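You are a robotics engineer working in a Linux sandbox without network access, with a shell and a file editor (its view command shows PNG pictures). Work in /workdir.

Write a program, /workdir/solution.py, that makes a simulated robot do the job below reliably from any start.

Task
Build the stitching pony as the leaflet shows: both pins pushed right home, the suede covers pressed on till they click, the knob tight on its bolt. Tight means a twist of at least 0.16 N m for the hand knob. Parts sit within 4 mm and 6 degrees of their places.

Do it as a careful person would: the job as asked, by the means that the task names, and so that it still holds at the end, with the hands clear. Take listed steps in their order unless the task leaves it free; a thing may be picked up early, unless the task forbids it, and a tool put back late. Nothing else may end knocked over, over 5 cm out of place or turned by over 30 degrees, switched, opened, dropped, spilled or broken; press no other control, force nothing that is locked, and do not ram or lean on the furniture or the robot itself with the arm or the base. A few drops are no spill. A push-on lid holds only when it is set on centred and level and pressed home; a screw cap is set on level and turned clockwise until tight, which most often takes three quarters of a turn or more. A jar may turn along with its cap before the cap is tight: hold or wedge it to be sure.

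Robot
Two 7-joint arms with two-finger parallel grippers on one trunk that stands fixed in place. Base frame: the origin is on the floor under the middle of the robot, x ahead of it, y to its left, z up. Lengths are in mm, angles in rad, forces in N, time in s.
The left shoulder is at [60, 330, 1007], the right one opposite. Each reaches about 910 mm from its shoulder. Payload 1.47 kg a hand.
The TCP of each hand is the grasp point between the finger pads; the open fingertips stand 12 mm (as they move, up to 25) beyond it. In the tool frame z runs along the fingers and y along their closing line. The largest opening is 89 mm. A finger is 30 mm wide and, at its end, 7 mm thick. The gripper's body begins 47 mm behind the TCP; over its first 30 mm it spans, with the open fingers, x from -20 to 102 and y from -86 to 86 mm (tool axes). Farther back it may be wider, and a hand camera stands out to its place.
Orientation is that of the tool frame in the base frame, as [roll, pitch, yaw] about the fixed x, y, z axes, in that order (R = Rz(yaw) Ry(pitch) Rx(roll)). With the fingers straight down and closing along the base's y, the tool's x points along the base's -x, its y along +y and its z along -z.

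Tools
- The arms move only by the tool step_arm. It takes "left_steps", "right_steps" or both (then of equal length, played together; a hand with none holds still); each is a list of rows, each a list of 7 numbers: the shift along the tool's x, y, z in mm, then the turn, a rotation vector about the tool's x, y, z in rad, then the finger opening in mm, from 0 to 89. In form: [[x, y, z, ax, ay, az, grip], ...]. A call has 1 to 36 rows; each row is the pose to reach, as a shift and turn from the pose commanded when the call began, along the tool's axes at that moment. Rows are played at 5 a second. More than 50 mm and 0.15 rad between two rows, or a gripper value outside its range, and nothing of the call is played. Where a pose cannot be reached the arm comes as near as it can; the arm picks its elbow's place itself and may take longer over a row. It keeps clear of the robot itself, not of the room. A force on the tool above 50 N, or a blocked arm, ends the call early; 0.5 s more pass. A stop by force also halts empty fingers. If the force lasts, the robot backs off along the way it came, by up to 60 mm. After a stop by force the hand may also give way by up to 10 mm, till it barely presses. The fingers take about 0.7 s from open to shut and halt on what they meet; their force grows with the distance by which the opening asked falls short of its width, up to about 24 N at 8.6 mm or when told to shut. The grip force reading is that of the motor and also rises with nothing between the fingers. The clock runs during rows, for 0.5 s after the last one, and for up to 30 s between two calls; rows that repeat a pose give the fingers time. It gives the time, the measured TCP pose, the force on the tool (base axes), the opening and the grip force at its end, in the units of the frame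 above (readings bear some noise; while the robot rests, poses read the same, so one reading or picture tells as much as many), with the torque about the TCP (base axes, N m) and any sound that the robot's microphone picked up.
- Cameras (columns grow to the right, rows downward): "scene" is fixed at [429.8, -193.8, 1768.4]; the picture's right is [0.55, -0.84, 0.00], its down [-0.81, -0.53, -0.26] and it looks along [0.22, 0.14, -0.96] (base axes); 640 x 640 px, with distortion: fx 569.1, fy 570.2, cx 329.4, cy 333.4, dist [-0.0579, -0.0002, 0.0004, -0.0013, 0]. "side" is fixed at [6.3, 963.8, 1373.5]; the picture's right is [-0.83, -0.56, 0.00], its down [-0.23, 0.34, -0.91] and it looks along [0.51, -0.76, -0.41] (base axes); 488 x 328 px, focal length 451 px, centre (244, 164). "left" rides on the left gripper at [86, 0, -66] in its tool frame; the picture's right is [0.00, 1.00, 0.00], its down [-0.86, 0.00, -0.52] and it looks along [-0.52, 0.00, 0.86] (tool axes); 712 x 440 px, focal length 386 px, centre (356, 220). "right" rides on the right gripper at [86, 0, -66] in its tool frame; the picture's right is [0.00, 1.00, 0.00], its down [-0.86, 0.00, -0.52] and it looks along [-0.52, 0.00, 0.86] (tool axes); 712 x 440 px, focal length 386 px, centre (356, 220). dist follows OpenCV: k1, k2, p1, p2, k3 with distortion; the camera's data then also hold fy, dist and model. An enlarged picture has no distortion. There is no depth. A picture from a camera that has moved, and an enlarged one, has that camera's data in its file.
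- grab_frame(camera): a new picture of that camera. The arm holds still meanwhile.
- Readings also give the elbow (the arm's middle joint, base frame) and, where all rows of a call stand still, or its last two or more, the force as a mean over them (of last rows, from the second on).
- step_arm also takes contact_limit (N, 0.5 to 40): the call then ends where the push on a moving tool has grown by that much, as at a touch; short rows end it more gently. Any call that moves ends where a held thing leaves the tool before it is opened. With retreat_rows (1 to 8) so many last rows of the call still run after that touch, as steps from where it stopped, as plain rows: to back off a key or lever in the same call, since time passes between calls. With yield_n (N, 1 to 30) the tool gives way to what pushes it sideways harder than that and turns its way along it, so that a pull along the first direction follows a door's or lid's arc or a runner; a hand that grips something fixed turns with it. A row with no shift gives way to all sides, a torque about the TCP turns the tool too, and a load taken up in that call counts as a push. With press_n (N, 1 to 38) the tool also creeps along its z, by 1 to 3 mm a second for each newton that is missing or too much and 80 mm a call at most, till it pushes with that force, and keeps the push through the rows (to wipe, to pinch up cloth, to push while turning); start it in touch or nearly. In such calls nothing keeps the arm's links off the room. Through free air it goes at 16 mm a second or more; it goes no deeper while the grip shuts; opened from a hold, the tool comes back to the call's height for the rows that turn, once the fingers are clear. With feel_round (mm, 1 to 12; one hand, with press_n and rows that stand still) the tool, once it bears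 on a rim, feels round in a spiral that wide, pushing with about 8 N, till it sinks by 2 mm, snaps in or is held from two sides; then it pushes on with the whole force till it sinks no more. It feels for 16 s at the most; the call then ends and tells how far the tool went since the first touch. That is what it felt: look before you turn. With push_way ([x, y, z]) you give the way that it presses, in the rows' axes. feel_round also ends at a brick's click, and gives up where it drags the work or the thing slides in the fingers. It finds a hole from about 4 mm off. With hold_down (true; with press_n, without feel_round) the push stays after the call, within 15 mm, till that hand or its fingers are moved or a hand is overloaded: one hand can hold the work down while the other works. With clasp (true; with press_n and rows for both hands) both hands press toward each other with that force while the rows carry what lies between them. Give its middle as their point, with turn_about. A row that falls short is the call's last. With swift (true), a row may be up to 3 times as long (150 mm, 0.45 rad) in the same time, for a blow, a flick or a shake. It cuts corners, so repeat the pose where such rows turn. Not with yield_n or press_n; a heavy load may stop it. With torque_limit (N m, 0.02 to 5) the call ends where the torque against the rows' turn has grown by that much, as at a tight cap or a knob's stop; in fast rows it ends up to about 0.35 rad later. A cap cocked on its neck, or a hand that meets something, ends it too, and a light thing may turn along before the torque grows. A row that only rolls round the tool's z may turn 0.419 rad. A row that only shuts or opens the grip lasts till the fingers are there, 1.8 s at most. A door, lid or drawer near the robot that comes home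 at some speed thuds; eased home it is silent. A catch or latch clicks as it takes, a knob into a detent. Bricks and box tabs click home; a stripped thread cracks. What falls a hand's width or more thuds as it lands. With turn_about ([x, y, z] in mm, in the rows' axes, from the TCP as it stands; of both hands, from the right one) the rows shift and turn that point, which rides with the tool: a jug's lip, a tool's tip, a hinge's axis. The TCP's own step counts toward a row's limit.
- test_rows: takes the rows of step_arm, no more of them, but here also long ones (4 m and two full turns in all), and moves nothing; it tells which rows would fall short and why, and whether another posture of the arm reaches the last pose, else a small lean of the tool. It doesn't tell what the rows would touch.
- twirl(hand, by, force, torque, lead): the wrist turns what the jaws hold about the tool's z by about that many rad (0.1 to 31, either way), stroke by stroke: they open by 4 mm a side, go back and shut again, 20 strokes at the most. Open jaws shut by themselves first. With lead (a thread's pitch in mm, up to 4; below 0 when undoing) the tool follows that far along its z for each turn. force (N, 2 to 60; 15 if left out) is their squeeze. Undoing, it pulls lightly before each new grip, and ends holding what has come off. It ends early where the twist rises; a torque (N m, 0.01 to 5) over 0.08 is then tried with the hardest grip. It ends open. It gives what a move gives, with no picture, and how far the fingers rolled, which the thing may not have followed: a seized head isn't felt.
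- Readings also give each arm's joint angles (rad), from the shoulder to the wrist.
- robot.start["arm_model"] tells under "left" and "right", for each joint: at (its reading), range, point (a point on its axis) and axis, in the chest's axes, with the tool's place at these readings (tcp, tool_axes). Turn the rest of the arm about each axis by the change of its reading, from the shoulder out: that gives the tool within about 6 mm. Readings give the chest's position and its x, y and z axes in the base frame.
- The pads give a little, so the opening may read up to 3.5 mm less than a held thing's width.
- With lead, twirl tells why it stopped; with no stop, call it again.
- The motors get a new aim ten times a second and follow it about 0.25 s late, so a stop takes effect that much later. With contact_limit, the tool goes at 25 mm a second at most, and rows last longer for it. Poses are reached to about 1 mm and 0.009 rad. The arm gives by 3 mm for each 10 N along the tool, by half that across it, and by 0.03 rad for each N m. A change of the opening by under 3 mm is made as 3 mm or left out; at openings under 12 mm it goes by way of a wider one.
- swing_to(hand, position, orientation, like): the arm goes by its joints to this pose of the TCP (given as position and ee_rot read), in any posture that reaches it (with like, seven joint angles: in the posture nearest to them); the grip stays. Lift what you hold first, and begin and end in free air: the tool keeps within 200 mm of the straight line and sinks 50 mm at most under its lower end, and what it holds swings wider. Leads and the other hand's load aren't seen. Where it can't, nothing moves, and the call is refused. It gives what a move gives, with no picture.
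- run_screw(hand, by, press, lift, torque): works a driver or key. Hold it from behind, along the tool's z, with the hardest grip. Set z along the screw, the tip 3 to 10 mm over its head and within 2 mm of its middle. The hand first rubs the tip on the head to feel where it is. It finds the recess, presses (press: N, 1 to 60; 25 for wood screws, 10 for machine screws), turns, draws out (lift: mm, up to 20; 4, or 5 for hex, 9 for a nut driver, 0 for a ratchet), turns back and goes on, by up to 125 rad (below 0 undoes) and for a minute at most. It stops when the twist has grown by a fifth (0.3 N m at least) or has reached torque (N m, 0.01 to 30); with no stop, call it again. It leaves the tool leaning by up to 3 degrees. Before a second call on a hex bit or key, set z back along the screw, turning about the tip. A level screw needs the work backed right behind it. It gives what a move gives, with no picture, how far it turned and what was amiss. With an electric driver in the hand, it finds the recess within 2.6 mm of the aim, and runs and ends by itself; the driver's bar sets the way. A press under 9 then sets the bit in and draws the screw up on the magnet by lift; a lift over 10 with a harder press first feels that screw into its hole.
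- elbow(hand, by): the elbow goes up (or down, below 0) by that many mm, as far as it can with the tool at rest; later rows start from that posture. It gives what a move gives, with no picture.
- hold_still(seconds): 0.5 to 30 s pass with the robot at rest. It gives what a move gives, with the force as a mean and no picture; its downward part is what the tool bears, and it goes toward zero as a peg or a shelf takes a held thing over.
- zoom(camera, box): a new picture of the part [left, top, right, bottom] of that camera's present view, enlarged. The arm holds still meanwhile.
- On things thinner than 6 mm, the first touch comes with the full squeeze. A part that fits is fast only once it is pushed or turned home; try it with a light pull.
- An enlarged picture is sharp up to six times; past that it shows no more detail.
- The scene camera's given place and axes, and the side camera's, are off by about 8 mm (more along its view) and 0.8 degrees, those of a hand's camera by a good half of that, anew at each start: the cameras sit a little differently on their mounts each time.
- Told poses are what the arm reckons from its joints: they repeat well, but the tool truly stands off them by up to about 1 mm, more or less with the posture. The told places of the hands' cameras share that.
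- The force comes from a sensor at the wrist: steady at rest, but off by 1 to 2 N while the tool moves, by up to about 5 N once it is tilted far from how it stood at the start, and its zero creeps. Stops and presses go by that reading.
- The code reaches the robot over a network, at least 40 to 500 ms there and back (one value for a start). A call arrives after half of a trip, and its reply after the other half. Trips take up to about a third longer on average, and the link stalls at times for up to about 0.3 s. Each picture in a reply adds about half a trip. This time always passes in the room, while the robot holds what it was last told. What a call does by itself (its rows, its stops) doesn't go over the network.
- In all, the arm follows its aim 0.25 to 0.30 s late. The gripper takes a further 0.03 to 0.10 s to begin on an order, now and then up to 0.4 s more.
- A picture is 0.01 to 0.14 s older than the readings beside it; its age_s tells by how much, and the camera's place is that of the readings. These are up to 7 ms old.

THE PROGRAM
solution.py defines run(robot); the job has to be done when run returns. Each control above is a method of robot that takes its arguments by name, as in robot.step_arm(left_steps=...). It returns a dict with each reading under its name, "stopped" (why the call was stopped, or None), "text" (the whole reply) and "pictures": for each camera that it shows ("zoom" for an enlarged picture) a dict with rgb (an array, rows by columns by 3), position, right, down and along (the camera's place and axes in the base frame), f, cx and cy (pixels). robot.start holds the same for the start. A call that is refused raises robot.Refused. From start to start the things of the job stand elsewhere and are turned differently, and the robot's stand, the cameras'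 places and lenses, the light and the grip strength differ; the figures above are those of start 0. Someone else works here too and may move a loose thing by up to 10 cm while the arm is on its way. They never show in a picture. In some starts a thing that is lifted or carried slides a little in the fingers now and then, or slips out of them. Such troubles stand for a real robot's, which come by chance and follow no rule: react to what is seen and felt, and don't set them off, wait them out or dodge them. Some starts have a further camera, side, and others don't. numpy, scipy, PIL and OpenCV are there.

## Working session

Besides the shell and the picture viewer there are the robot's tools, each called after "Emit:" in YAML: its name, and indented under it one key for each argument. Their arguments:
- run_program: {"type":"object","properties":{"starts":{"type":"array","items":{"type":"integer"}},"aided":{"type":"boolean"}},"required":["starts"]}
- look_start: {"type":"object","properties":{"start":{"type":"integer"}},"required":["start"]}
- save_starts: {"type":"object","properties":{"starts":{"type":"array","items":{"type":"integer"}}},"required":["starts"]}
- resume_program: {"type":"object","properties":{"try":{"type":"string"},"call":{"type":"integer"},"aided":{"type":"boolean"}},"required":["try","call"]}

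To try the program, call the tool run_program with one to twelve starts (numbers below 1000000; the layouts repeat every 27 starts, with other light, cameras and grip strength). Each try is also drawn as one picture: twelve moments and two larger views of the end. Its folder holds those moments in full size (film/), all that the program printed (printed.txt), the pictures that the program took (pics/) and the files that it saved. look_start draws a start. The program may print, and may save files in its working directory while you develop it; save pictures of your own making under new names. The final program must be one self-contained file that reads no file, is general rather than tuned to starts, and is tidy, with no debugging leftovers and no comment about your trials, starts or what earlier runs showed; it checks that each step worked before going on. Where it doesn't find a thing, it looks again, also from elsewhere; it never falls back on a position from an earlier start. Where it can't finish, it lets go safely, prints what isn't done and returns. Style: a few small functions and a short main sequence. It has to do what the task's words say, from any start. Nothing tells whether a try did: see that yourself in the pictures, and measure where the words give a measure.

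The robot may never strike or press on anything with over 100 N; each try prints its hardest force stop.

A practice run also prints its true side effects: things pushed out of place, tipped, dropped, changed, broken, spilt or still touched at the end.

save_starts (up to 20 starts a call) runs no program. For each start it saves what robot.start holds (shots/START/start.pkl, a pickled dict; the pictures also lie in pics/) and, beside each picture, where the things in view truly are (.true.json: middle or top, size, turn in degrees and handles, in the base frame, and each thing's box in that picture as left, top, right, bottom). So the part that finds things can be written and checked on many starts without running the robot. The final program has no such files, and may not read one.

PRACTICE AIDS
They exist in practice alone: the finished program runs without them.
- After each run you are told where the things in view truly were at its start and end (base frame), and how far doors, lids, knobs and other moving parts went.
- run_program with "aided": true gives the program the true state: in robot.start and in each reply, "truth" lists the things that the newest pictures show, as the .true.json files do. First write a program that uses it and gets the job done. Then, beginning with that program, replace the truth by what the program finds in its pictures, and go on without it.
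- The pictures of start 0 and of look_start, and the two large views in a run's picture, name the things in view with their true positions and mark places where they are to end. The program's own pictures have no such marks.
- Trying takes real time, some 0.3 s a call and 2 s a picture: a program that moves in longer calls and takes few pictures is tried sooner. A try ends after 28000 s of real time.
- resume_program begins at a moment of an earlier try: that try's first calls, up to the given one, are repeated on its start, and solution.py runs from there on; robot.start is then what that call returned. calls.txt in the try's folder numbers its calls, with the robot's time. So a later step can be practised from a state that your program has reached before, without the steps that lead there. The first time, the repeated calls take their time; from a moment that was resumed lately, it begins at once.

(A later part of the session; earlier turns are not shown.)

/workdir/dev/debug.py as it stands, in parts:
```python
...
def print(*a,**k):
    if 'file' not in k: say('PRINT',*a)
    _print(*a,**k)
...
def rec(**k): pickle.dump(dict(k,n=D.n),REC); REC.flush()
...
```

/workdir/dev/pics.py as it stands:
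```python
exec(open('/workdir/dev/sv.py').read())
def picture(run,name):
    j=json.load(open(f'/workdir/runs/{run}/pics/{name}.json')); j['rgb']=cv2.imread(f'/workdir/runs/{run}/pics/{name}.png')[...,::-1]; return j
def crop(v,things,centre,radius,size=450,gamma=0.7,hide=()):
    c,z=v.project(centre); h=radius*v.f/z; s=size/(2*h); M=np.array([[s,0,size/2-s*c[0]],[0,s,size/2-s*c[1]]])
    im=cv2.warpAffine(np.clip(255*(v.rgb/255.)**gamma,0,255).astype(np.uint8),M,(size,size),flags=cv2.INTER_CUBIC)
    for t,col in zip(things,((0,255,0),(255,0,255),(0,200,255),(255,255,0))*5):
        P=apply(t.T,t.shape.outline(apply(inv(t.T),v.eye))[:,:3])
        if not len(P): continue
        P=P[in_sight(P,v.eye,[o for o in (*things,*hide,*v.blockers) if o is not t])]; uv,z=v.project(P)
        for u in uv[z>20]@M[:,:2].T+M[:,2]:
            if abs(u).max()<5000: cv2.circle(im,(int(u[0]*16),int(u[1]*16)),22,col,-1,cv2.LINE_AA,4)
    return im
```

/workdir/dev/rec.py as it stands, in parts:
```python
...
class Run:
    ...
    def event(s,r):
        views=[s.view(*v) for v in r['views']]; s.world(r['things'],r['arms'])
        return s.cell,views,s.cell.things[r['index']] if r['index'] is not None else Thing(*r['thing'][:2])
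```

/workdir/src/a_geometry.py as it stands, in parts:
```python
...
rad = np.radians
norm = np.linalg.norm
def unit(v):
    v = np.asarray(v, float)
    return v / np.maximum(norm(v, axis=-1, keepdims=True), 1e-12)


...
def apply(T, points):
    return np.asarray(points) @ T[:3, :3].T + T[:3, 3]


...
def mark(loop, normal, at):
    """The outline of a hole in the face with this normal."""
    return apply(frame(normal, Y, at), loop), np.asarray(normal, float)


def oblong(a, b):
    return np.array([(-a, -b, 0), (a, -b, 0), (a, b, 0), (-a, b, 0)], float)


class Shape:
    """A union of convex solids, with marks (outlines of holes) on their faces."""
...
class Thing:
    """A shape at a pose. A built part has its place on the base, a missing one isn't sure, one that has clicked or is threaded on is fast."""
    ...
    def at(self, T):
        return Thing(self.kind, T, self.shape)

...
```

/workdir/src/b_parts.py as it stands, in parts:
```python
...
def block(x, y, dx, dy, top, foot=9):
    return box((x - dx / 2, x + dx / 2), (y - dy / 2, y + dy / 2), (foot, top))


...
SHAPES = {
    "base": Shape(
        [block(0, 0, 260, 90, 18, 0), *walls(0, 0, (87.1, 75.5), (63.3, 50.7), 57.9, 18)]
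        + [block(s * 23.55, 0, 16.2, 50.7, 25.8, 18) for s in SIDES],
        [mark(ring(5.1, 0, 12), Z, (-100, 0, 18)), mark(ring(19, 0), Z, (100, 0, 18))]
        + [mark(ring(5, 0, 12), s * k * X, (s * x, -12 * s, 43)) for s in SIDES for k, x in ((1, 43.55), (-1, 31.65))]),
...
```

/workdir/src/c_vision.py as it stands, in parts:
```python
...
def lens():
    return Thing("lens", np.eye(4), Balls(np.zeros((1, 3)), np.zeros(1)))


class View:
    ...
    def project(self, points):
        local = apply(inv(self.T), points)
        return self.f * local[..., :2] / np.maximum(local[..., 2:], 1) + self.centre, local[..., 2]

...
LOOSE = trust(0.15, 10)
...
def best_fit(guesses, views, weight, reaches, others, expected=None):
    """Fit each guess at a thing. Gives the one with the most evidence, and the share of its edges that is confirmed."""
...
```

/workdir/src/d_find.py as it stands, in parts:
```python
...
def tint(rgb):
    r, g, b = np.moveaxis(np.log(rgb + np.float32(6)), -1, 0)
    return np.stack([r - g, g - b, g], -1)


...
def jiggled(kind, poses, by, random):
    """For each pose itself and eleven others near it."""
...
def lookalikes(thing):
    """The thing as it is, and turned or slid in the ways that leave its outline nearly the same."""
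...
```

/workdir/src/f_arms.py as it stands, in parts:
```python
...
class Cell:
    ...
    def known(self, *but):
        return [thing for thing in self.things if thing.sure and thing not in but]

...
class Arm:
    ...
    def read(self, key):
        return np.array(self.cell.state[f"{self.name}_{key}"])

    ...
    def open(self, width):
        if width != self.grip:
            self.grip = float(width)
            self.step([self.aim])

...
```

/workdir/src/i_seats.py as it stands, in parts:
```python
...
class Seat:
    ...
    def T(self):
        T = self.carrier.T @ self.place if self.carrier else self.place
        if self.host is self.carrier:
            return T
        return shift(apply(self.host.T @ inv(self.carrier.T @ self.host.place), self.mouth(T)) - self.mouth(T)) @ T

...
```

View /tmp/m.jpg

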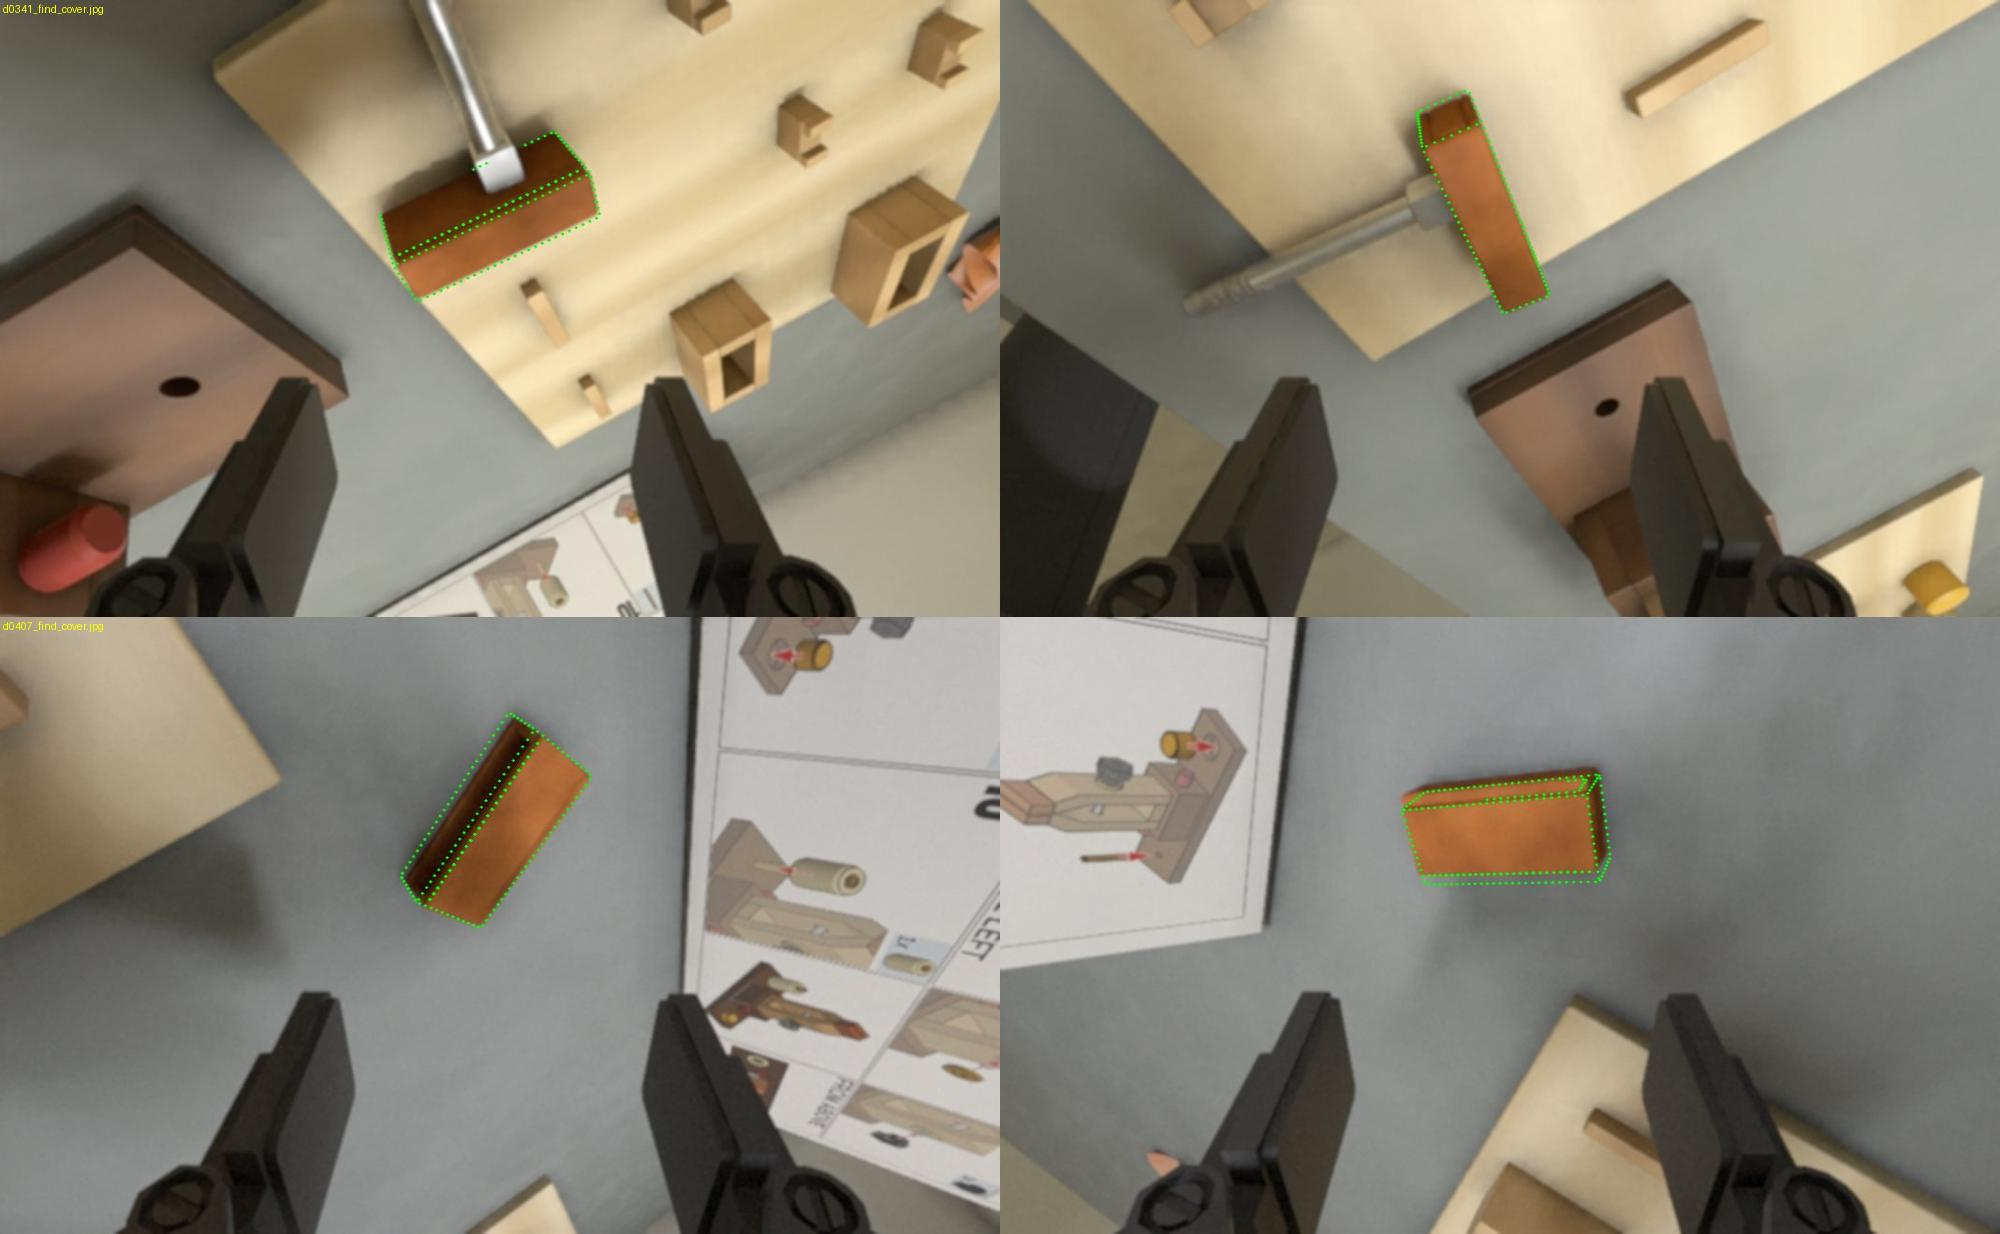

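```bash
cd /workdir && cat src/d_find.py dev/rec.py
```

```text
# ---------------------------------------------------------------- finding things

# Colours from shade to light, as log(red/green), log(green/blue) and log(green), all relative to the table's grey.
WOOD, BRASS = ((0.35, 0.55, -0.7), (0.19, 0.22, 0.35)), ((0.45, 1.28, -0.4), (0.32, 0.55, -0.33))
PALE = ((0.16, 0.28, 0.18), (0.12, 0.15, 0.45))
COLOURS = {
    "table": ((0, 0, -0.5), (0, 0, 0.15)), "leaflet": ((0.08, 0.1, 0.2), (0.06, 0.05, 0.7)), "board": PALE, "jaw board": PALE, "parts board": PALE,
    "base": ((0.42, 0.35, -1.3), (0.16, 0, -0.05)), "spacer": WOOD, "jaw": WOOD, "pin": ((1.07, 0.21, -1.09), (0.6, -0.02, -0.37)),
    "cover": ((0.76, 1.06, -1.28), (0.6, 0.58, -0.24)), "bolt": ((0.12, 0.2, -0.62), (0.01, -0.04, 0.41)), "washer": BRASS,
    "knob": ((0.18, 0.29, -1.15), (0.01, -0.1, -0.47)), "post": BRASS, "wax": ((0.43, 1.12, -0.48), (0.24, 0.62, 0.41)),
    "reel": ((0.22, 0.43, -0.4), (0.09, 0.13, 0.49))}

# Which of its own directions points up when a part is at rest.
RESTS = {"spacer": (Z, -Z, X, Y), "jaw": (Z, X, -X, Y, -Y), "cover": (Z, -Z, X, Y), "pin": (X, X, X, Z), "bolt": (X, X, X, Z),
         "washer": (X, Z), "knob": (Z, Z, -Z, X), "post": (Z, X), "wax": (Z, Z, X), "reel": (Z, Z, X)}
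SIGHTS = unit(np.vstack([Z, -Z] + [ring(np.sin(a), np.cos(a), round(16 * np.sin(a))) for a in rad(np.arange(1, 8) * 22.5)]))


def tint(rgb):
    r, g, b = np.moveaxis(np.log(rgb + np.float32(6)), -1, 0)
    return np.stack([r - g, g - b, g], -1)


def set_grey(views):
    """Tell the views' lens how the table's top looks through it: it is the bluest thing there."""
    grid, found = box(np.arange(500, 900, 12), np.arange(-500, 500, 12), (TABLE,)), []
    for view in views:
        pixels, depth = view.project(grid)
        u, v = pixels[view.covers(pixels) & (depth > 0)].astype(int).T
        found.append(tint(view.levels[0][v, u]))
    found = np.vstack(found)
    warmth = found[:, :2].sum(1)
    views[0].lens.grey = np.median(found[warmth < np.percentile(warmth, 10) + 0.06], axis=0)


def colour_map(view, kind):
    """How likely each pixel of the half-size picture shows this kind of thing."""
    if not view.colours:
        scale = np.array([0.03, 0.06, 0.2], np.float32)
        tints = (tint(view.levels[1]) - view.lens.grey.astype(np.float32)) / scale
        for colour in set(COLOURS.values()):
            a, b = np.array(colour, np.float32) / scale
            along = np.clip((tints - a) @ (b - a) / ((b - a) @ (b - a)), 0, 1)[..., None]
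            view.colours[colour] = (1 + ((tints - a - along * (b - a)) ** 2).sum(-1) / 4) ** -3
        total = sum(view.colours.values()) + 0.01
        view.colours = {colour: (255 * odds / total).astype(np.uint8) for colour, odds in view.colours.items()}
    return view.colours[COLOURS[kind]]


def grain(image):
    """The picture's edges as vectors of twice their gradient's angle, at most 1 long."""
    gx, gy = (cv2.Sobel(image, cv2.CV_32F, k, 1 - k) / (8 * (image + np.float32(25))) for k in (1, 0))
    edges = np.dstack([(gx**2 - gy**2).sum(2), (2 * gx * gy).sum(2)])
    return edges / (norm(edges, axis=2, keepdims=True) + 0.06**2)


@functools.cache
def sketches(kind):
    """Per line of sight: 32 edge points, their tangents and 16 points in the coloured part, in homogeneous columns."""
    shape = SHAPES[kind]
    skin = shape.skin[shape.skin[:, 2] < 0] if kind == "pin" else shape.skin
    inner = 0.85 * skin[np.random.default_rng(0).choice(len(skin), 16)] + 0.15 * skin.mean(0)
    table = []
    for sight in SIGHTS:
        edges = shape.outline(shape.middle + 600 * sight)
        edges = edges[np.linspace(0, len(edges) - 1, 32).astype(int)]
        table.append(np.c_[np.r_[edges[:, 3:6], edges[:, :3], inner], np.arange(80) >= 32].T)
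    return np.array(table, np.float32)


def unexplained(view, known):
    """A half-size mask that is 0 where the picture shows a hand or a known thing that others don't lie on."""
    mask = np.ones(view.levels[1].shape[:2], np.float32)
    for thing in (*known, *view.blockers):
        if thing.kind in (*RESTS, "leaflet", "fingers"):
            for hull in thing.shape.hulls:
                pixels, depth = view.project(apply(thing.T, hull.points))
                if depth.min() > 10:
                    cv2.fillConvexPoly(mask, cv2.convexHull((pixels / 2).round().astype(np.int32)), 0)
    return mask


class Clues:
    """What the views show of the colour and the edges of a kind of thing, where no known thing explains it."""

    def __init__(self, kind, views, known, near):
        self.kind, self.shape, self.views, self.known = kind, SHAPES[kind], views, known
        self.sizes = [norm(view.eye - near) / view.f for view in views]
        self.masks, self.colours = [unexplained(view, known) for view in views], []
        for view, size, mask in zip(views, self.sizes, self.masks):
            colour = colour_map(view, kind) * mask / 255
            self.colours.append(mask * (colour - 0.7 * cv2.blur(colour, (int(1.3 * self.shape.radius / size),) * 2)))

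    def focus(self, blur):
        """Take the edges from pictures whose pixels are about this wide (mm)."""
        self.edges = []
        for view, size, mask in zip(self.views, self.sizes, self.masks):
            level = int(np.clip(np.log2(blur / size) + 0.5, 1, 3))
            edges = grain(view.levels[level])
            mask = cv2.resize(cv2.erode(mask, None), edges.shape[1::-1], interpolation=cv2.INTER_AREA)
            self.edges.append((2**level, np.dstack([edges * mask[..., None], mask])))

    def likeness(self, poses):
        total, count = np.zeros(len(poses)), np.ones(len(poses))
        for view, (scale, edges), colour in zip(self.views, self.edges, self.colours):
            M = (inv(view.T) @ poses)[:, :3].astype(np.float32)
            middle = M @ np.r_[self.shape.middle, 1]
            size = view.f / np.maximum(middle[:, 2:], 1)
            seen = view.covers(size * middle[:, :2] + view.centre, -0.5 * size[:, 0] * self.shape.radius) & (middle[:, 2] > 50)
            if seen.any():
                local = M[seen] @ sketches(self.kind)[(np.einsum("nij,ni->nj", M[seen, :, :3], middle[seen]) @ SIGHTS.T).argmin(1)]
                flat = local[:, :2, 32:] / np.maximum(local[:, 2:, 32:], 1)
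                du, dv = np.moveaxis(local[:, :2, :32] - flat[..., :32] * local[:, 2:, :32], 1, 0)
                u, v = np.moveaxis(np.float32(view.f) * flat + view.centre[:, None].astype(np.float32), 1, 0)
                cos, sin, shown = cv2.split(cv2.remap(edges, u[:, :32] / scale, v[:, :32] / scale, cv2.INTER_LINEAR))
                total[seen] += ((cos * (dv**2 - du**2) - 2 * sin * du * dv) / (du**2 + dv**2 + 1e-6)).mean(1)
                total[seen] += cv2.remap(colour, u[:, 32:] / 2, v[:, 32:] / 2, cv2.INTER_LINEAR).mean(1)
                count[seen] += 0.3 + 0.7 * shown.mean(1)
        return total / count

    def best(self, poses, count, apart):
        """The best poses that stay out of the known things, without those that put the shape nearly where a better one does."""
        scores = self.likeness(poses)
        order = np.argsort(-scores)[:20 * count]
        clash = (gap(carry(poses[order], sketches(self.kind)[0, :3, 64:].T), self.known, 1, False) < -0.3).mean(1)
        poses = poses[order[np.argsort(clash - scores[order])]]
        axes = poses[:, :3, :3] * (self.shape.high - self.shape.low) / 2
        marks = np.c_[carry(poses, np.array([self.shape.middle, self.shape.skin.mean(0)])).reshape(-1, 6),
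                      (axes @ np.swapaxes(axes, 1, 2)).reshape(-1, 9) / self.shape.radius / 2]
        chosen, free = [], np.ones(len(poses), bool)
        while free.any() and len(chosen) < count:
            chosen.append(free.argmax())
            free &= norm(marks - marks[chosen[-1]], axis=1) > apart
        return poses[chosen]

    def spots(self, area, count, random):
        """Random points low over the area, mostly where the views agree on the colour."""
        step = 5 if self.kind in RESTS else 15
        grid = np.stack(np.meshgrid(*(np.arange(*span, step) for span in area), TABLE + np.array([8, 20, 35])), -1)
        grid, votes, seen = grid.reshape(len(grid), -1, 3), 0, 1
        for view, colour in zip(self.views, self.colours):
            pixels = view.project(grid)[0]
            votes, seen = votes + cv2.remap(colour, (pixels / 2).astype(np.float32), None, cv2.INTER_LINEAR), seen + view.covers(pixels)
        odds = (np.maximum(votes / seen, 0).ravel() + 0.02) ** 2
        return grid.reshape(-1, 3)[random.choice(len(odds), count, p=odds / odds.sum())] + random.uniform(-step / 2, step / 2, (count, 3))


def lowest(shape, poses):
    return (poses[:, 2, :3] @ shape.corners.T).min(1) + poses[:, 2, 3]


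def rest_poses(kind):
    return np.array([inv(frame(up, X + Y + Z)) for up in RESTS.get(kind, (Z,))])


def guesses(kind, spots, random):
    """Random poses in which this kind of thing covers the spots and rests on the table or a little above it."""
    count, loose = len(spots), kind in RESTS
    spin, tilt = random.uniform(0, 2 * np.pi, (2, count)), loose * random.choice((0, 0.2), count) * random.normal(size=count)
    poses = np.tile(np.eye(4), (count, 1, 1))
    poses[:, :3, :3] = about_z(spin[0]) @ about_y(tilt) @ about_z(spin[1])
    poses = poses @ random.choice(rest_poses(kind), count)
    poses[:, :3, 3] = spots - np.einsum("nij,nj->ni", poses[:, :3, :3], random.choice(sketches(kind)[0, :3, 64:].T, count))
    poses[:, 2, 3] += TABLE - lowest(SHAPES[kind], poses) + loose * random.choice((0, 9, 9, 16), count)
    return poses


def jiggled(kind, poses, by, random):
    """For each pose itself and eleven others near it."""
    shape, poses = SHAPES[kind], np.repeat(poses, 12, axis=0)
    steps = random.normal(0, by, (len(poses), 6)) * random.choice((0, 0, 1, 2), (len(poses), 6))
    steps *= 1 if kind in RESTS else (0, 0, 1, 1, 1, 0)
    steps[::12] = 0
    middles = carry(poses, shape.middle[None])[:, 0]
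    poses[:, :3, :3] = Rotation.from_rotvec(steps[:, :3] / shape.radius).as_matrix() @ poses[:, :3, :3]
    poses[:, :3, 3] = middles + steps[:, 3:] - poses[:, :3, :3] @ shape.middle
    poses[:, 2, 3] += np.maximum(TABLE - lowest(shape, poses), 0)
    return poses


def candidates(kind, views, area, known, random):
    """A few likely poses for a thing of this kind in the area: random guesses that have climbed to where they look best."""
    clues = Clues(kind, views, known, np.r_[np.mean(area, axis=1), TABLE])
    poses = guesses(kind, clues.spots(area, 12000, random), random)
    for share, count in ((1, 120), (2, 40), (3, 12)):
        blur = clues.shape.radius**0.5 / share
        clues.focus(blur)
        poses = clues.best(poses, count, 2 * blur)
        for _ in range(10):
            tries = jiggled(kind, poses, 0.7 * blur, random)
            poses = tries[12 * np.arange(len(poses)) + clues.likeness(tries).reshape(-1, 12).argmax(1)]
    return clues.best(poses, 3, 4 * blur)


def lookalikes(thing):
    """The thing as it is, and turned or slid in the ways that leave its outline nearly the same."""
    turns = {"spacer": (X, X / 2, -X / 2), "jaw": (Z,), "cover": (X,), "knob": (X, Z / 6), "wax": (X,), "bolt": (Z / 4,),
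             "base": (Z,), "board": (Z / 2,)}.get(thing.kind, ())
    slides = (-7, 7) if thing.kind in ("jaw", "pin", "bolt", "post") else ()
    centre = thing.shape.middle * (Z if thing.kind == "jaw" else 1)
    return [thing.at(thing.T @ T) for T in [turn(np.pi * way, centre) for way in (0 * Z, *turns)] + [shift(by * Z) for by in slides]]


SURE = 0.6


def find(kind, views, area, known, random, hints=(), searches=2):
    """The likeliest thing of this kind, from the hints or else in the area, and the share of its edges that is confirmed."""
    weight, reaches = LOOSE if kind in RESTS else LEVEL, np.array([1, 0.6, 0.35, 0.2]) * SHAPES[kind].radius ** 0.5
    found, share, shape = list(hints), 0, hints[0].shape if hints else None
    for search in range(not hints, searches + 1):
        found += [Thing(kind, T, shape) for T in candidates(kind, views, area, known, random)] if search else []
        thing = best_fit(found, views, weight, reaches[:3], known).thing
        thing, share, _ = best_fit(lookalikes(thing), views, weight, reaches[kind != "board":], known)
        if kind in RESTS and 0.4 < share < 0.8:
            thing, share, _ = best_fit([thing.at(T) for T in jiggled(kind, thing.T[None], 4, random)], views, weight, reaches[1:], known)
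        found = [thing]
        if share > SURE:
            break
    return found[0], share
exec(open('/workdir/dev/pics.py').read())
def records(run):
    out=[]
    with open(f'/workdir/runs/{run}/rec.pkl','rb') as f:
        while 1:
            try: out.append(pickle.load(f))
            except EOFError: return out
class Run:
    def __init__(s,run):
        s.run=run; s.recs=records(run); s.start=s.recs[0]['start']; s.cell=Cell(types.SimpleNamespace(start=s.start))
        s.pics={r['k']:r for r in s.recs if r['what']=='picture'}
        s.files=sorted([f for f in glob.glob(f'/workdir/runs/{run}/pics/*.png') if '/000_' not in f],key=lambda f:int(f.split('/')[-1].split('_')[0]))[-len(s.pics):] if s.pics else []
        cks=sorted(glob.glob(f'/workdir/runs/{run}/ck*.pkl'))
        s.ck=pickle.load(open(cks[0],'rb')) if cks else None
    def view(s,k,T,kind='lens'):
        r=s.pics[k]; c=s.cell; c.state.update(r['state'])
        for a in c.arms: a.T=a.reading()
        p=dict(r['pic'],rgb=cv2.imread(s.files[k-1])[...,::-1]); L=lens(); L.T,L.kind=T,kind
        if r['cam']=='scene': v=View(p,L,c.left.body()+c.right.body()); L.grey=s.ck and s.ck['scene'][1]
        else:
            a=getattr(c,r['cam']); v=View(p,L); a.T=v.told@inv(a.mount); v.blockers=a.body()[2:]+a.other.body(); L.grey=s.ck and s.ck['arms'][a is c.right][1]
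        v.rgb,v.cam=p['rgb'],r['cam']; return v
    def world(s,things,arms=()):
        c=s.cell; c.things=[]
        for k,T,p,su,f in things:
            if k=='clutter': continue
            t=Thing(k,T); t.place,t.sure,t.fast=p,su,f; c.things.append(t)
        c.base=c.loose('base')[0] if c.loose('base') else c.built('base')[0]
        for t in c.built(*RESTS)[:1]: c.add(t,t.place)
        for a,(T,hold,span,load) in zip(c.arms,arms): a.T,a.hold,a.span,a.load=T,hold,span,c.things[load] if load is not None else None
    def event(s,r):
        views=[s.view(*v) for v in r['views']]; s.world(r['things'],r['arms'])
        return s.cell,views,s.cell.things[r['index']] if r['index'] is not None else Thing(*r['thing'][:2])
```

```bash
cd /workdir && mkdir -p /tmp/w && cat dev/pics.py && cat > /tmp/w/c1.py <<'E'
exec(open('/workdir/dev/rec.py').read())
import sys
crops=[]
for run in ['036_start0']:
    R=Run(run)
    for r in R.recs:
        if r['what']=='find' and r['thing'][0]=='cover' and len(r['views'])==2 and r['n'] in (407,528,649,678):
            cell,views,t=R.event(r); others=[x for x in cell.known() if norm(x.middle-t.middle)>10]
            row=[]
            for v in views:
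                uv,z=v.project(t.middle); u,w=uv.astype(int); h=90
                im=np.pad(v.rgb,((h,h),(h,h),(0,0)))[w:w+2*h,u:u+2*h]; im=np.clip(255*(im/255.)**0.55,0,255).astype(np.uint8)
                row.append(cv2.resize(im,None,fx=2.7,fy=2.7,interpolation=cv2.INTER_CUBIC))
            crops.append(np.vstack(row))
            for g in lookalikes(t):
                m=best_fit([g],views,LOOSE,(3.3,2,1.1),others); print(r['n'],'plain',m.thing.T[:3,2].round(2),m.thing.T[2,:3].round(2),round(m.share,2),round(m.evidence))
                m=best_fit([g.at(T) for T in jiggled('cover',m.thing.T[None],4,cell.random)],views,LOOSE,(3.3,2,1.1),others); print(r['n'],'jig  ',m.thing.T[:3,2].round(2),m.thing.T[2,:3].round(2),round(m.share,2),round(m.evidence))
cv2.imwrite('/tmp/m.jpg',np.hstack(crops)[...,::-1])
E
export OMP_NUM_THREADS=1 OPENBLAS_NUM_THREADS=1; python3 /tmp/w/c1.py
```

```text
exec(open('/workdir/dev/sv.py').read())
def picture(run,name):
    j=json.load(open(f'/workdir/runs/{run}/pics/{name}.json')); j['rgb']=cv2.imread(f'/workdir/runs/{run}/pics/{name}.png')[...,::-1]; return j
def crop(v,things,centre,radius,size=450,gamma=0.7,hide=()):
    c,z=v.project(centre); h=radius*v.f/z; s=size/(2*h); M=np.array([[s,0,size/2-s*c[0]],[0,s,size/2-s*c[1]]])
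    im=cv2.warpAffine(np.clip(255*(v.rgb/255.)**gamma,0,255).astype(np.uint8),M,(size,size),flags=cv2.INTER_CUBIC)
    for t,col in zip(things,((0,255,0),(255,0,255),(0,200,255),(255,255,0))*5):
        P=apply(t.T,t.shape.outline(apply(inv(t.T),v.eye))[:,:3])
        if not len(P): continue
        P=P[in_sight(P,v.eye,[o for o in (*things,*hide,*v.blockers) if o is not t])]; uv,z=v.project(P)
        for u in uv[z>20]@M[:,:2].T+M[:,2]:
            if abs(u).max()<5000: cv2.circle(im,(int(u[0]*16),int(u[1]*16)),22,col,-1,cv2.LINE_AA,4)
    return im
407 plain [-0.57  0.82 -0.12] [ 0.99 -0.   -0.12] 0.76 121
407 jig   [-0.57  0.82 -0.12] [ 0.99 -0.   -0.12] 0.77 122
407 plain [ 0.57 -0.82  0.07] [ 1.   -0.    0.07] 0.64 82
407 jig   [ 0.56 -0.83  0.01] [1.   0.01 0.01] 0.76 129
528 plain [-0.96  0.26 -0.1 ] [ 0.99  0.   -0.1 ] 0.79 121
528 jig   [-0.96  0.26 -0.1 ] [ 0.99  0.   -0.1 ] 0.8 121
528 plain [ 0.96 -0.27  0.04] [ 1.   -0.03  0.04] 0.76 112
528 jig   [ 0.96 -0.26  0.08] [ 1.   -0.    0.08] 0.79 134
649 plain [ 0.96 -0.26  0.1 ] [0.99 0.   0.1 ] 0.82 132
649 jig   [ 0.96 -0.26  0.1 ] [0.99 0.   0.1 ] 0.81 132
649 plain [-0.95  0.26 -0.15] [ 0.99 -0.   -0.15] 0.59 41
649 jig   [-0.95  0.26 -0.15] [ 0.99 -0.   -0.15] 0.59 42
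678 plain [-0.26 -0.96  0.06] [ 1.   -0.01  0.06] 0.9 144
678 jig   [-0.26 -0.96  0.06] [ 1.   -0.    0.06] 0.9 144
678 plain [ 0.26  0.96 -0.1 ] [ 0.99  0.   -0.1 ] 0.59 59
678 jig   [ 0.26  0.96 -0.1 ] [ 0.99  0.01 -0.1 ] 0.59 59
```

View /tmp/m.jpg

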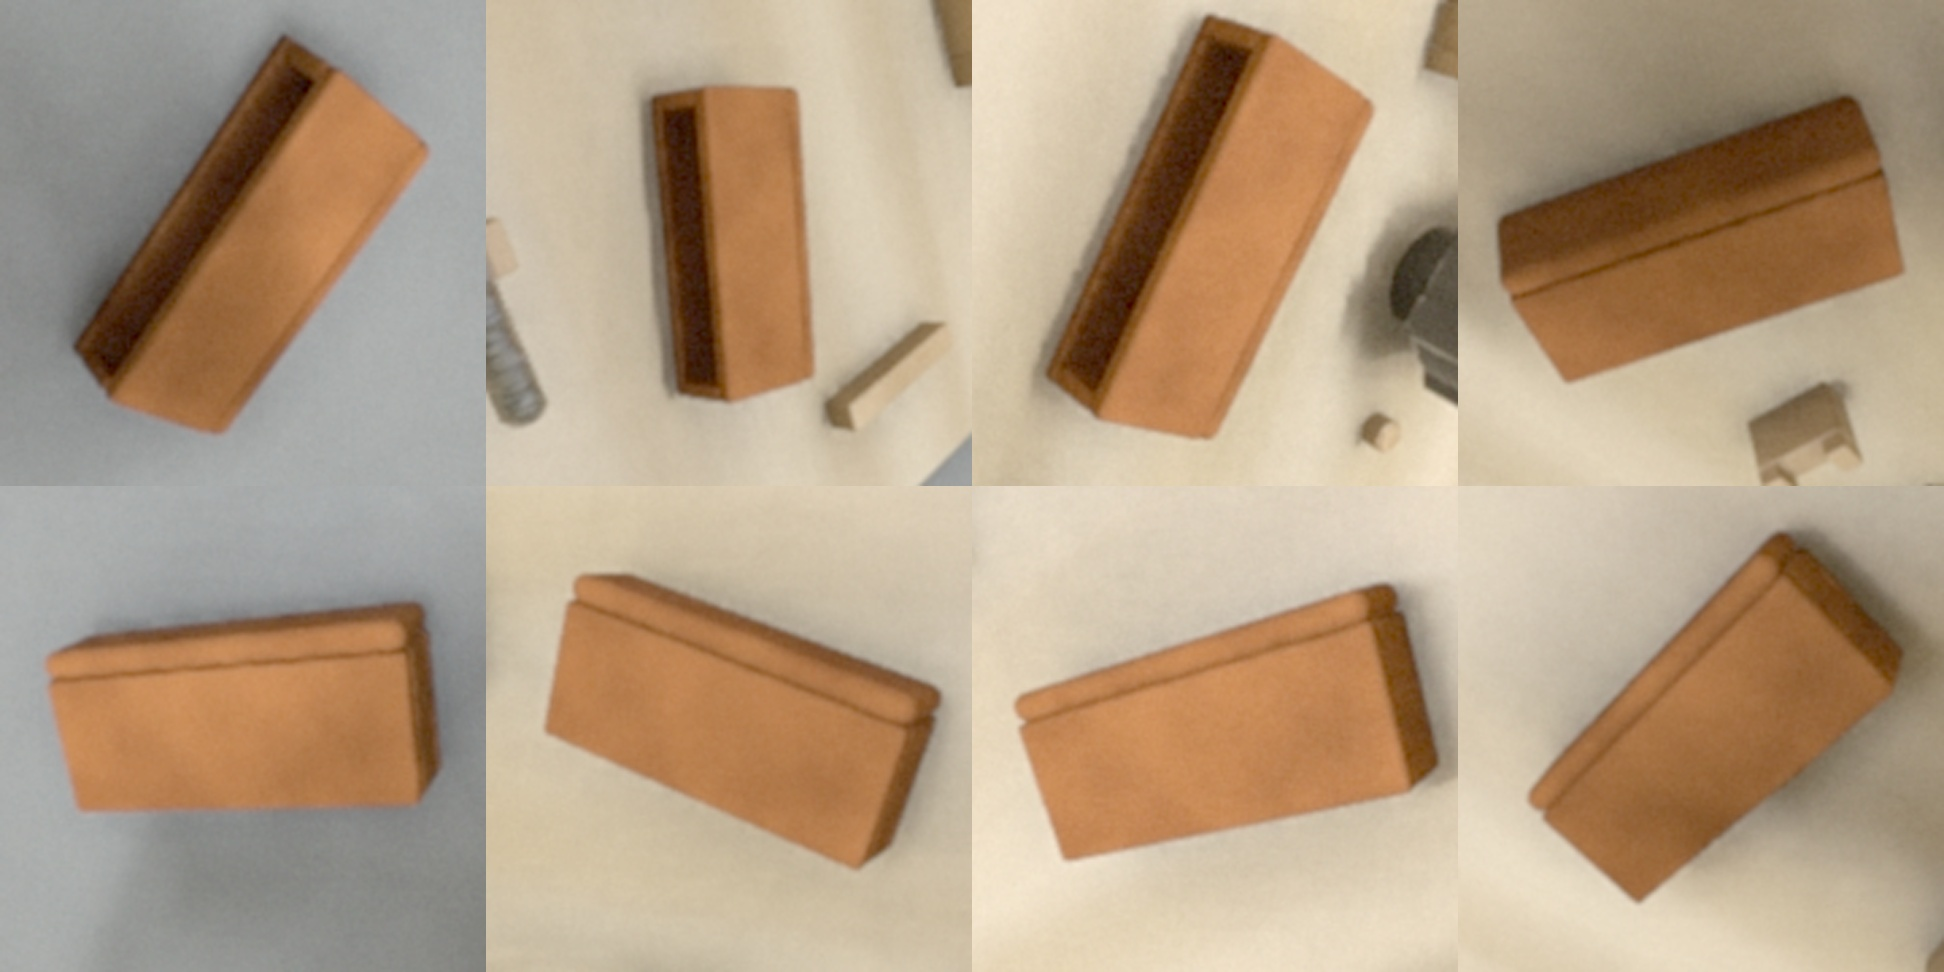

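```bash
cd /workdir && cat src/a_geometry.py
```

```text
import collections
import contextlib
import functools
import itertools

import cv2
import numpy as np
from scipy.linalg import block_diag
from scipy.sparse.csgraph import dijkstra
from scipy.spatial import ConvexHull
from scipy.spatial.distance import cdist
from scipy.spatial.transform import Rotation

# ---------------------------------------------------------------- geometry

X, Y, Z = np.eye(3)
rad = np.radians
norm = np.linalg.norm


def unit(v):
    v = np.asarray(v, float)
    return v / np.maximum(norm(v, axis=-1, keepdims=True), 1e-12)


def pose(R=np.eye(3), p=(0, 0, 0)):
    T = np.eye(4)
    T[:3, :3], T[:3, 3] = R, p
    return T


def shift(*p):
    return pose(p=np.ravel(p))


def turn(vector, about=(0, 0, 0)):
    R = Rotation.from_rotvec(vector).as_matrix()
    return pose(R, about - R @ about)


def inv(T):
    return pose(T[:3, :3].T, -T[:3, :3].T @ T[:3, 3])


def apply(T, points):
    return np.asarray(points) @ T[:3, :3].T + T[:3, 3]


def rotvec(T):
    return Rotation.from_matrix(T[:3, :3]).as_rotvec()


def frame(z, x, p=(0, 0, 0)):
    """The pose at p with this z axis and its x axis as near to x as can be."""
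    z = unit(z)
    y = unit(np.cross(z, np.asarray(x) + [1e-7, 2e-7, 3e-7]))
    return pose(np.c_[np.cross(y, z), y, z], p)


def blend(A, B, share):
    D = inv(A) @ B
    return A @ pose(turn(rotvec(D) * share)[:3, :3], D[:3, 3] * share)


def box(xs, ys, zs):
    return np.array(list(itertools.product(xs, ys, zs)), float)


def ring(radius, z, sides=24):
    a = np.arange(sides) * 2 * np.pi / sides
    return np.c_[radius * np.cos(a), radius * np.sin(a), np.full(sides, z)]


def lathe(*profile):
    return np.vstack([ring(radius, z) for radius, z in profile])


def prism(profile, half):
    return np.array([(x, y, z) for x, z in profile for y in (-half, half)], float)


def mark(loop, normal, at):
    """The outline of a hole in the face with this normal."""
    return apply(frame(normal, Y, at), loop), np.asarray(normal, float)


def oblong(a, b):
    return np.array([(-a, -b, 0), (a, -b, 0), (a, b, 0), (-a, b, 0)], float)


class Shape:
    """A union of convex solids, with marks (outlines of holes) on their faces."""

    def __init__(self, solids, marks=(), step=3.0):
        self.hulls = [ConvexHull(s) for s in solids]
        self.planes = [np.unique(h.equations.round(5), axis=0) for h in self.hulls]
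        self.corners = np.vstack(solids)
        self.low, self.high = self.corners.min(0), self.corners.max(0)
        self.middle, self.radius = (self.low + self.high) / 2, norm(self.high - self.low) / 2
        self.marks, self.step = marks, step

    def edges(self):
        """Rows of point, tangent, the normals on both sides, and how squarely both must face the eye for the edge to show."""
        lines = [line for hull in self.hulls for line in self._hull_lines(hull)]
        edges = self._real(self._sample(lines, self.step))
        lines = [(a, b, n, n, 0.3) for loop, n in self.marks for a, b in zip(loop, np.roll(loop, 1, 0))]
        return np.vstack([edges, self._sample(lines, self.step)]) if lines else edges

    def skin(self):
        """Points spread over the surface."""
        step = max(self.step, 4.0)
        skin = np.vstack([h.points[h.vertices] for h in self.hulls] + [self._skin(h, step) for h in self.hulls])
        skin = skin[self.distance(skin) > -0.3]
        return skin[np.sort(np.unique((skin / step).round(), axis=0, return_index=True)[1])]

    @functools.cache
    def spread(self, step):
        """Points on the surface, about this far apart."""
        return self.skin[np.unique((self.skin / step).round(), axis=0, return_index=True)[1]]

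    @staticmethod
    def _hull_lines(hull):
        for i, others in enumerate(hull.neighbors):
            for k, j in enumerate(others):
                n, m = hull.equations[i, :3], hull.equations[j, :3]
                if j > i and n @ m < 0.9999:
                    yield (*hull.points[np.delete(hull.simplices[i], k)], n, m, 0.12 if n @ m < 0.9 else 1)

    @staticmethod
    def _sample(lines, step):
        rows = []
        for a, b, n, m, facing in lines:
            count = max(1, round(norm(b - a) / step))
            rows += [np.r_[a + (b - a) * (k + 0.5) / count, unit(b - a), n, m, facing] for k in range(count)]
        return np.array(rows)

    def _real(self, edges):
        """Leave out the seams where two solids meet flush."""
        p, n, m = edges[:, :3], edges[:, 6:9], edges[:, 9:12]
        cos = (n * m).sum(1, keepdims=True)
        shut_n = self.distance(p + 0.1 * n - 0.3 * unit(m - cos * n)) < 0
        shut_m = self.distance(p + 0.1 * m - 0.3 * unit(n - cos * m)) < 0
        hollow = self.distance(p + 0.3 * unit(n + m)) < 0
        return edges[~(shut_n | shut_m) | (hollow & (shut_n != shut_m))]

    @staticmethod
    def _skin(hull, step):
        points = []
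        for a, b, c in hull.points[hull.simplices]:
            n = int(max(norm(b - a), norm(c - a), norm(c - b)) / step) + 1
            u, v = np.triu_indices(n + 1)
            points.append(a + np.outer(u / n, b - a) + np.outer(1 - v / n, c - a))
        return np.vstack(points)

    def distance(self, points):
        """A lower bound on the distance from the shape, below zero inside it."""
        return np.min([(planes[:, :3] @ points.T + planes[:, 3:]).max(0) for planes in self.planes], axis=0)

    def hides(self, points, eye, margin=-0.25):
        """Whether the shape, grown by the margin, lies between each point and the eye."""
        hidden = np.zeros(len(points), bool)
        for planes in self.planes:
            a = planes[:, :3] @ points.T + planes[:, 3:] - margin
            b = (planes[:, :3] @ eye + planes[:, 3] - margin)[:, None]
            t = a / np.where(np.abs(a - b) < 1e-9, 1e-9, a - b)
            enter = np.where((a > 0) & (b <= 0), t, 0).max(0)
            leave = np.where((a <= 0) & (b > 0), t, 1).min(0)
            hidden |= (enter < leave) & ~((a > 0) & (b > 0)).any(0)
        return hidden

    def outline(self, eye):
        """The edge samples that show from the eye."""
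        e = self.edges
        sight = unit(eye - e[:, :3])
        a, b = (sight * e[:, 6:9]).sum(1), (sight * e[:, 9:12]).sum(1)
        e = e[((a > 0) != (b > 0)) | (np.minimum(a, b) > e[:, 12])]
        return e[~self.hides(e[:, :3], eye)]


class Balls:
    """A union of spheres, to stand for an arm."""

    def __init__(self, centres, radii):
        self.centres, self.radii = centres, radii
        self.low, self.high = (centres - radii[:, None]).min(0), (centres + radii[:, None]).max(0)
        self.middle, self.radius = (self.low + self.high) / 2, norm(self.high - self.low) / 2

    def distance(self, points):
        return (cdist(self.centres, points) - self.radii[:, None]).min(0)

    def hides(self, points, eye, margin=0.0):
        sight, offset = points - eye, self.centres - eye
        along = offset @ unit(sight).T
        aside = (offset**2).sum(1)[:, None] - along**2
        return ((aside < (self.radii[:, None] + margin) ** 2) & (along > 0) & (along < norm(sight, axis=1))).any(0)


class Thing:
    """A shape at a pose. A built part has its place on the base, a missing one isn't sure, one that has clicked or is threaded on is fast."""

    def __init__(self, kind, T, shape=None):
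        self.kind, self.T, self.shape = kind, T, shape or SHAPES[kind]
        self.place, self.sure, self.fast = None, True, False

    @property
    def middle(self):
        return apply(self.T, self.shape.middle)

    def at(self, T):
        return Thing(self.kind, T, self.shape)

    def hides(self, points, eye, margin):
        back = inv(self.T)
        return self.shape.hides(apply(back, points), apply(back, eye), margin)


def gap(points, things, cap=30.0, table=True):
    """How far the points are from the things and the table, up to the cap."""
    flat = points.reshape(-1, 3)
    gaps = np.minimum(flat[:, 2] - TABLE if table else np.full(len(flat), cap), cap)
    low, high = flat.min(0), flat.max(0)
    for thing in things:
        shape, middle = thing.shape, thing.middle
        if norm(np.clip(middle, low, high) - middle) < shape.radius + cap:
            local = (flat - thing.T[:3, 3]) @ thing.T[:3, :3]
            inside = np.abs(local - shape.middle) < (shape.high - shape.low) / 2 + cap
            near = np.flatnonzero(inside[:, 0] & inside[:, 1] & inside[:, 2])
            if len(near):
                gaps[near] = np.minimum(gaps[near], shape.distance(local[near]))
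    return gaps.reshape(points.shape[:-1])


def carry(poses, points):
    """The points at each of the poses."""
    poses = np.asarray(poses)
    return points @ np.swapaxes(poses[..., :3, :3], -1, -2) + poses[..., None, :3, 3]
```

```bash
cd /workdir && cat > /tmp/w/c2.py <<'E'
exec(open('/workdir/dev/rec.py').read())
import sys
EV=[]
for run in ['036_start%d'%s for s in (0,1,4,6,7,9,14,17)]:
    R=Run(run); k=0
    for r in R.recs:
        if r['what']=='find' and r['thing'][0]=='cover' and len(r['views'])==2 and r['share']>0.6 and r['thing'][1][2,3]<800 and k<4:
            k+=1; cell,views,t=R.event(r); others=[x for x in cell.known() if norm(x.middle-t.middle)>10]
            tr=min([np.array(x['centre']) for x in r['truth'] if NAMES.get(x['name'])=='cover'],key=lambda p:norm(p-t.middle))
            EV.append((run[4:],r['n'],views,t.T,others,tr))
def dark(t,views,z,s):
    out=[]
    for v in views:
        P=apply(t.T,np.linspace((0,-20,z),(0,20,z),9)); f=unit(v.eye-P[4])@t.T[:3,2]*s
        if f>0.25:
            uv=v.project(P)[0].round().astype(int); out.append(round(float(np.median(tint(v.levels[0][uv[:,1],uv[:,0]])[:,2])-v.lens.grey[2]),2))
    return out
old=SHAPES['cover']
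def cap(r,z0=21.3,z1=24.4,w=14.5,l=54.5):
    h=(z1-z0)/2; return np.vstack([block(0,0,w-2*r*(1-np.cos(a)),l-2*r*(1-np.cos(a)),z0+h+h*np.sin(a),z0+h+h*np.sin(a)) for a in rad([-90,-60,-36,-12,12,36,60,90])])
new=Shape([block(0,0,14.5,54.5,21.3,0),cap(1.5)],[mark(oblong(24.4,4.5),-Z,0*Z)],step=2)
if __name__=='__main__':
  for name,n,views,T,others,tr in EV:
    line=f'{name} {n} '
    for shape in (old,new):
        ms=[]
        for g in lookalikes(Thing('cover',T,shape)):
            m=best_fit([g],views,LOOSE,(3.3,2,1.1),others)
            ms.append(best_fit([g.at(T) for T in jiggled('cover',m.thing.T[None],4,np.random.default_rng(0))],views,LOOSE,(3.3,2,1.1),others))
        b=max(ms,key=lambda m:m.evidence)
        line+=f'| {ms[0].evidence:4.0f} {ms[1].evidence:4.0f} sh {b.share:.2f} up {b.thing.T[2,:3].round(2).tolist()} '
    print(line,dark(b.thing,views,0,-1),dark(b.thing,views,24.4,1),flush=True)
E
export OMP_NUM_THREADS=1 OPENBLAS_NUM_THREADS=1; time python3 /tmp/w/c2.py
```

```text
start0 360 |  164   87 sh 0.86 up [0.98, -0.19, 0.11] |  162   88 sh 0.83 up [0.97, -0.2, 0.13]  [-2.46] []
start0 407 |  122   72 sh 0.77 up [0.99, -0.0, -0.12] |  134  104 sh 0.77 up [0.99, -0.0, -0.1]  [-0.3] [-1.67]
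start0 528 |  124  134 sh 0.79 up [1.0, -0.0, 0.08] |  139  152 sh 0.87 up [1.0, 0.0, 0.01]  [-2.28] []
start0 649 |  132   77 sh 0.81 up [0.99, 0.0, 0.1] |  135  100 sh 0.83 up [1.0, 0.0, 0.05]  [-2.13] []
start1 509 |  154   91 sh 0.88 up [1.0, -0.0, -0.02] |  183  104 sh 0.89 up [1.0, -0.0, 0.02]  [-2.29] []
start1 546 |  118   44 sh 0.89 up [0.02, 0.01, 1.0] |  175  103 sh 0.84 up [0.02, 0.0, 1.0]  [] [-0.3, -0.28]
start4 310 |  153  115 sh 0.88 up [1.0, -0.01, -0.02] |  146  116 sh 0.82 up [1.0, -0.0, 0.01]  [-2.64] []
start4 336 |  156   78 sh 0.88 up [1.0, 0.01, -0.0] |  155   92 sh 0.85 up [1.0, 0.02, 0.03]  [] [-1.37]
start4 372 |  166   86 sh 0.87 up [0.98, 0.17, -0.12] |  186  100 sh 0.85 up [0.98, 0.19, -0.09]  [-1.74] []
start4 401 |  158   97 sh 0.85 up [1.0, -0.0, 0.01] |  162  101 sh 0.88 up [1.0, -0.0, 0.01]  [-2.26] []
start6 309 |  139   52 sh 0.89 up [1.0, -0.01, -0.01] |  148  111 sh 0.87 up [1.0, -0.01, -0.01]  [] [-1.48]
start6 344 |  188   98 sh 0.93 up [1.0, 0.0, -0.02] |  177  110 sh 0.92 up [1.0, 0.0, 0.01]  [-2.46] []
start7 306 |  129   41 sh 0.84 up [0.98, 0.16, 0.13] |  167   62 sh 0.86 up [0.98, 0.17, 0.06]  [] [-1.49]
start7 341 |  104   48 sh 0.86 up [-0.1, -0.03, 0.99] |  144   64 sh 0.79 up [-0.07, -0.0, 1.0]  [] [-0.65, -0.61]
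start7 449 |  124   69 sh 0.91 up [-0.07, -0.01, 1.0] |  168   76 sh 0.84 up [-0.07, -0.02, 1.0]  [] [-0.35, -0.26]
start7 558 |  107   65 sh 0.84 up [0.04, -0.03, 1.0] |  143   88 sh 0.81 up [0.04, -0.03, 1.0]  [] [-0.39, -0.65]
start9 301 |  151  101 sh 0.91 up [1.0, 0.01, -0.02] |  145   94 sh 0.85 up [1.0, 0.01, 0.01]  [] [-1.63]
start9 343 |  122   53 sh 0.82 up [1.0, -0.0, 0.04] |  134   79 sh 0.77 up [1.0, 0.04, 0.07]  [] [-1.29]
start14 329 |  135   55 sh 0.87 up [1.0, -0.01, 0.04] |  171   84 sh 0.90 up [1.0, 0.0, -0.03]  [] [-1.36]
start14 365 |  150   90 sh 0.84 up [0.97, -0.23, -0.02] |  169   98 sh 0.88 up [0.97, -0.23, -0.08]  [-2.08] []
start17 433 |  189   89 sh 0.91 up [1.0, -0.0, -0.02] |  205  116 sh 0.90 up [1.0, -0.0, 0.01]  [-2.43] []
start17 456 |  165   92 sh 0.93 up [1.0, -0.0, -0.02] |  174   92 sh 0.91 up [1.0, 0.0, 0.01]  [-2.35] []
start17 494 |  114   53 sh 0.93 up [-0.01, 0.0, 1.0] |  163   78 sh 0.84 up [-0.07, 0.03, 1.0]  [] [-0.34, -0.36]
real	0m38.895s
user	0m38.159s
sys	0m0.260s
```

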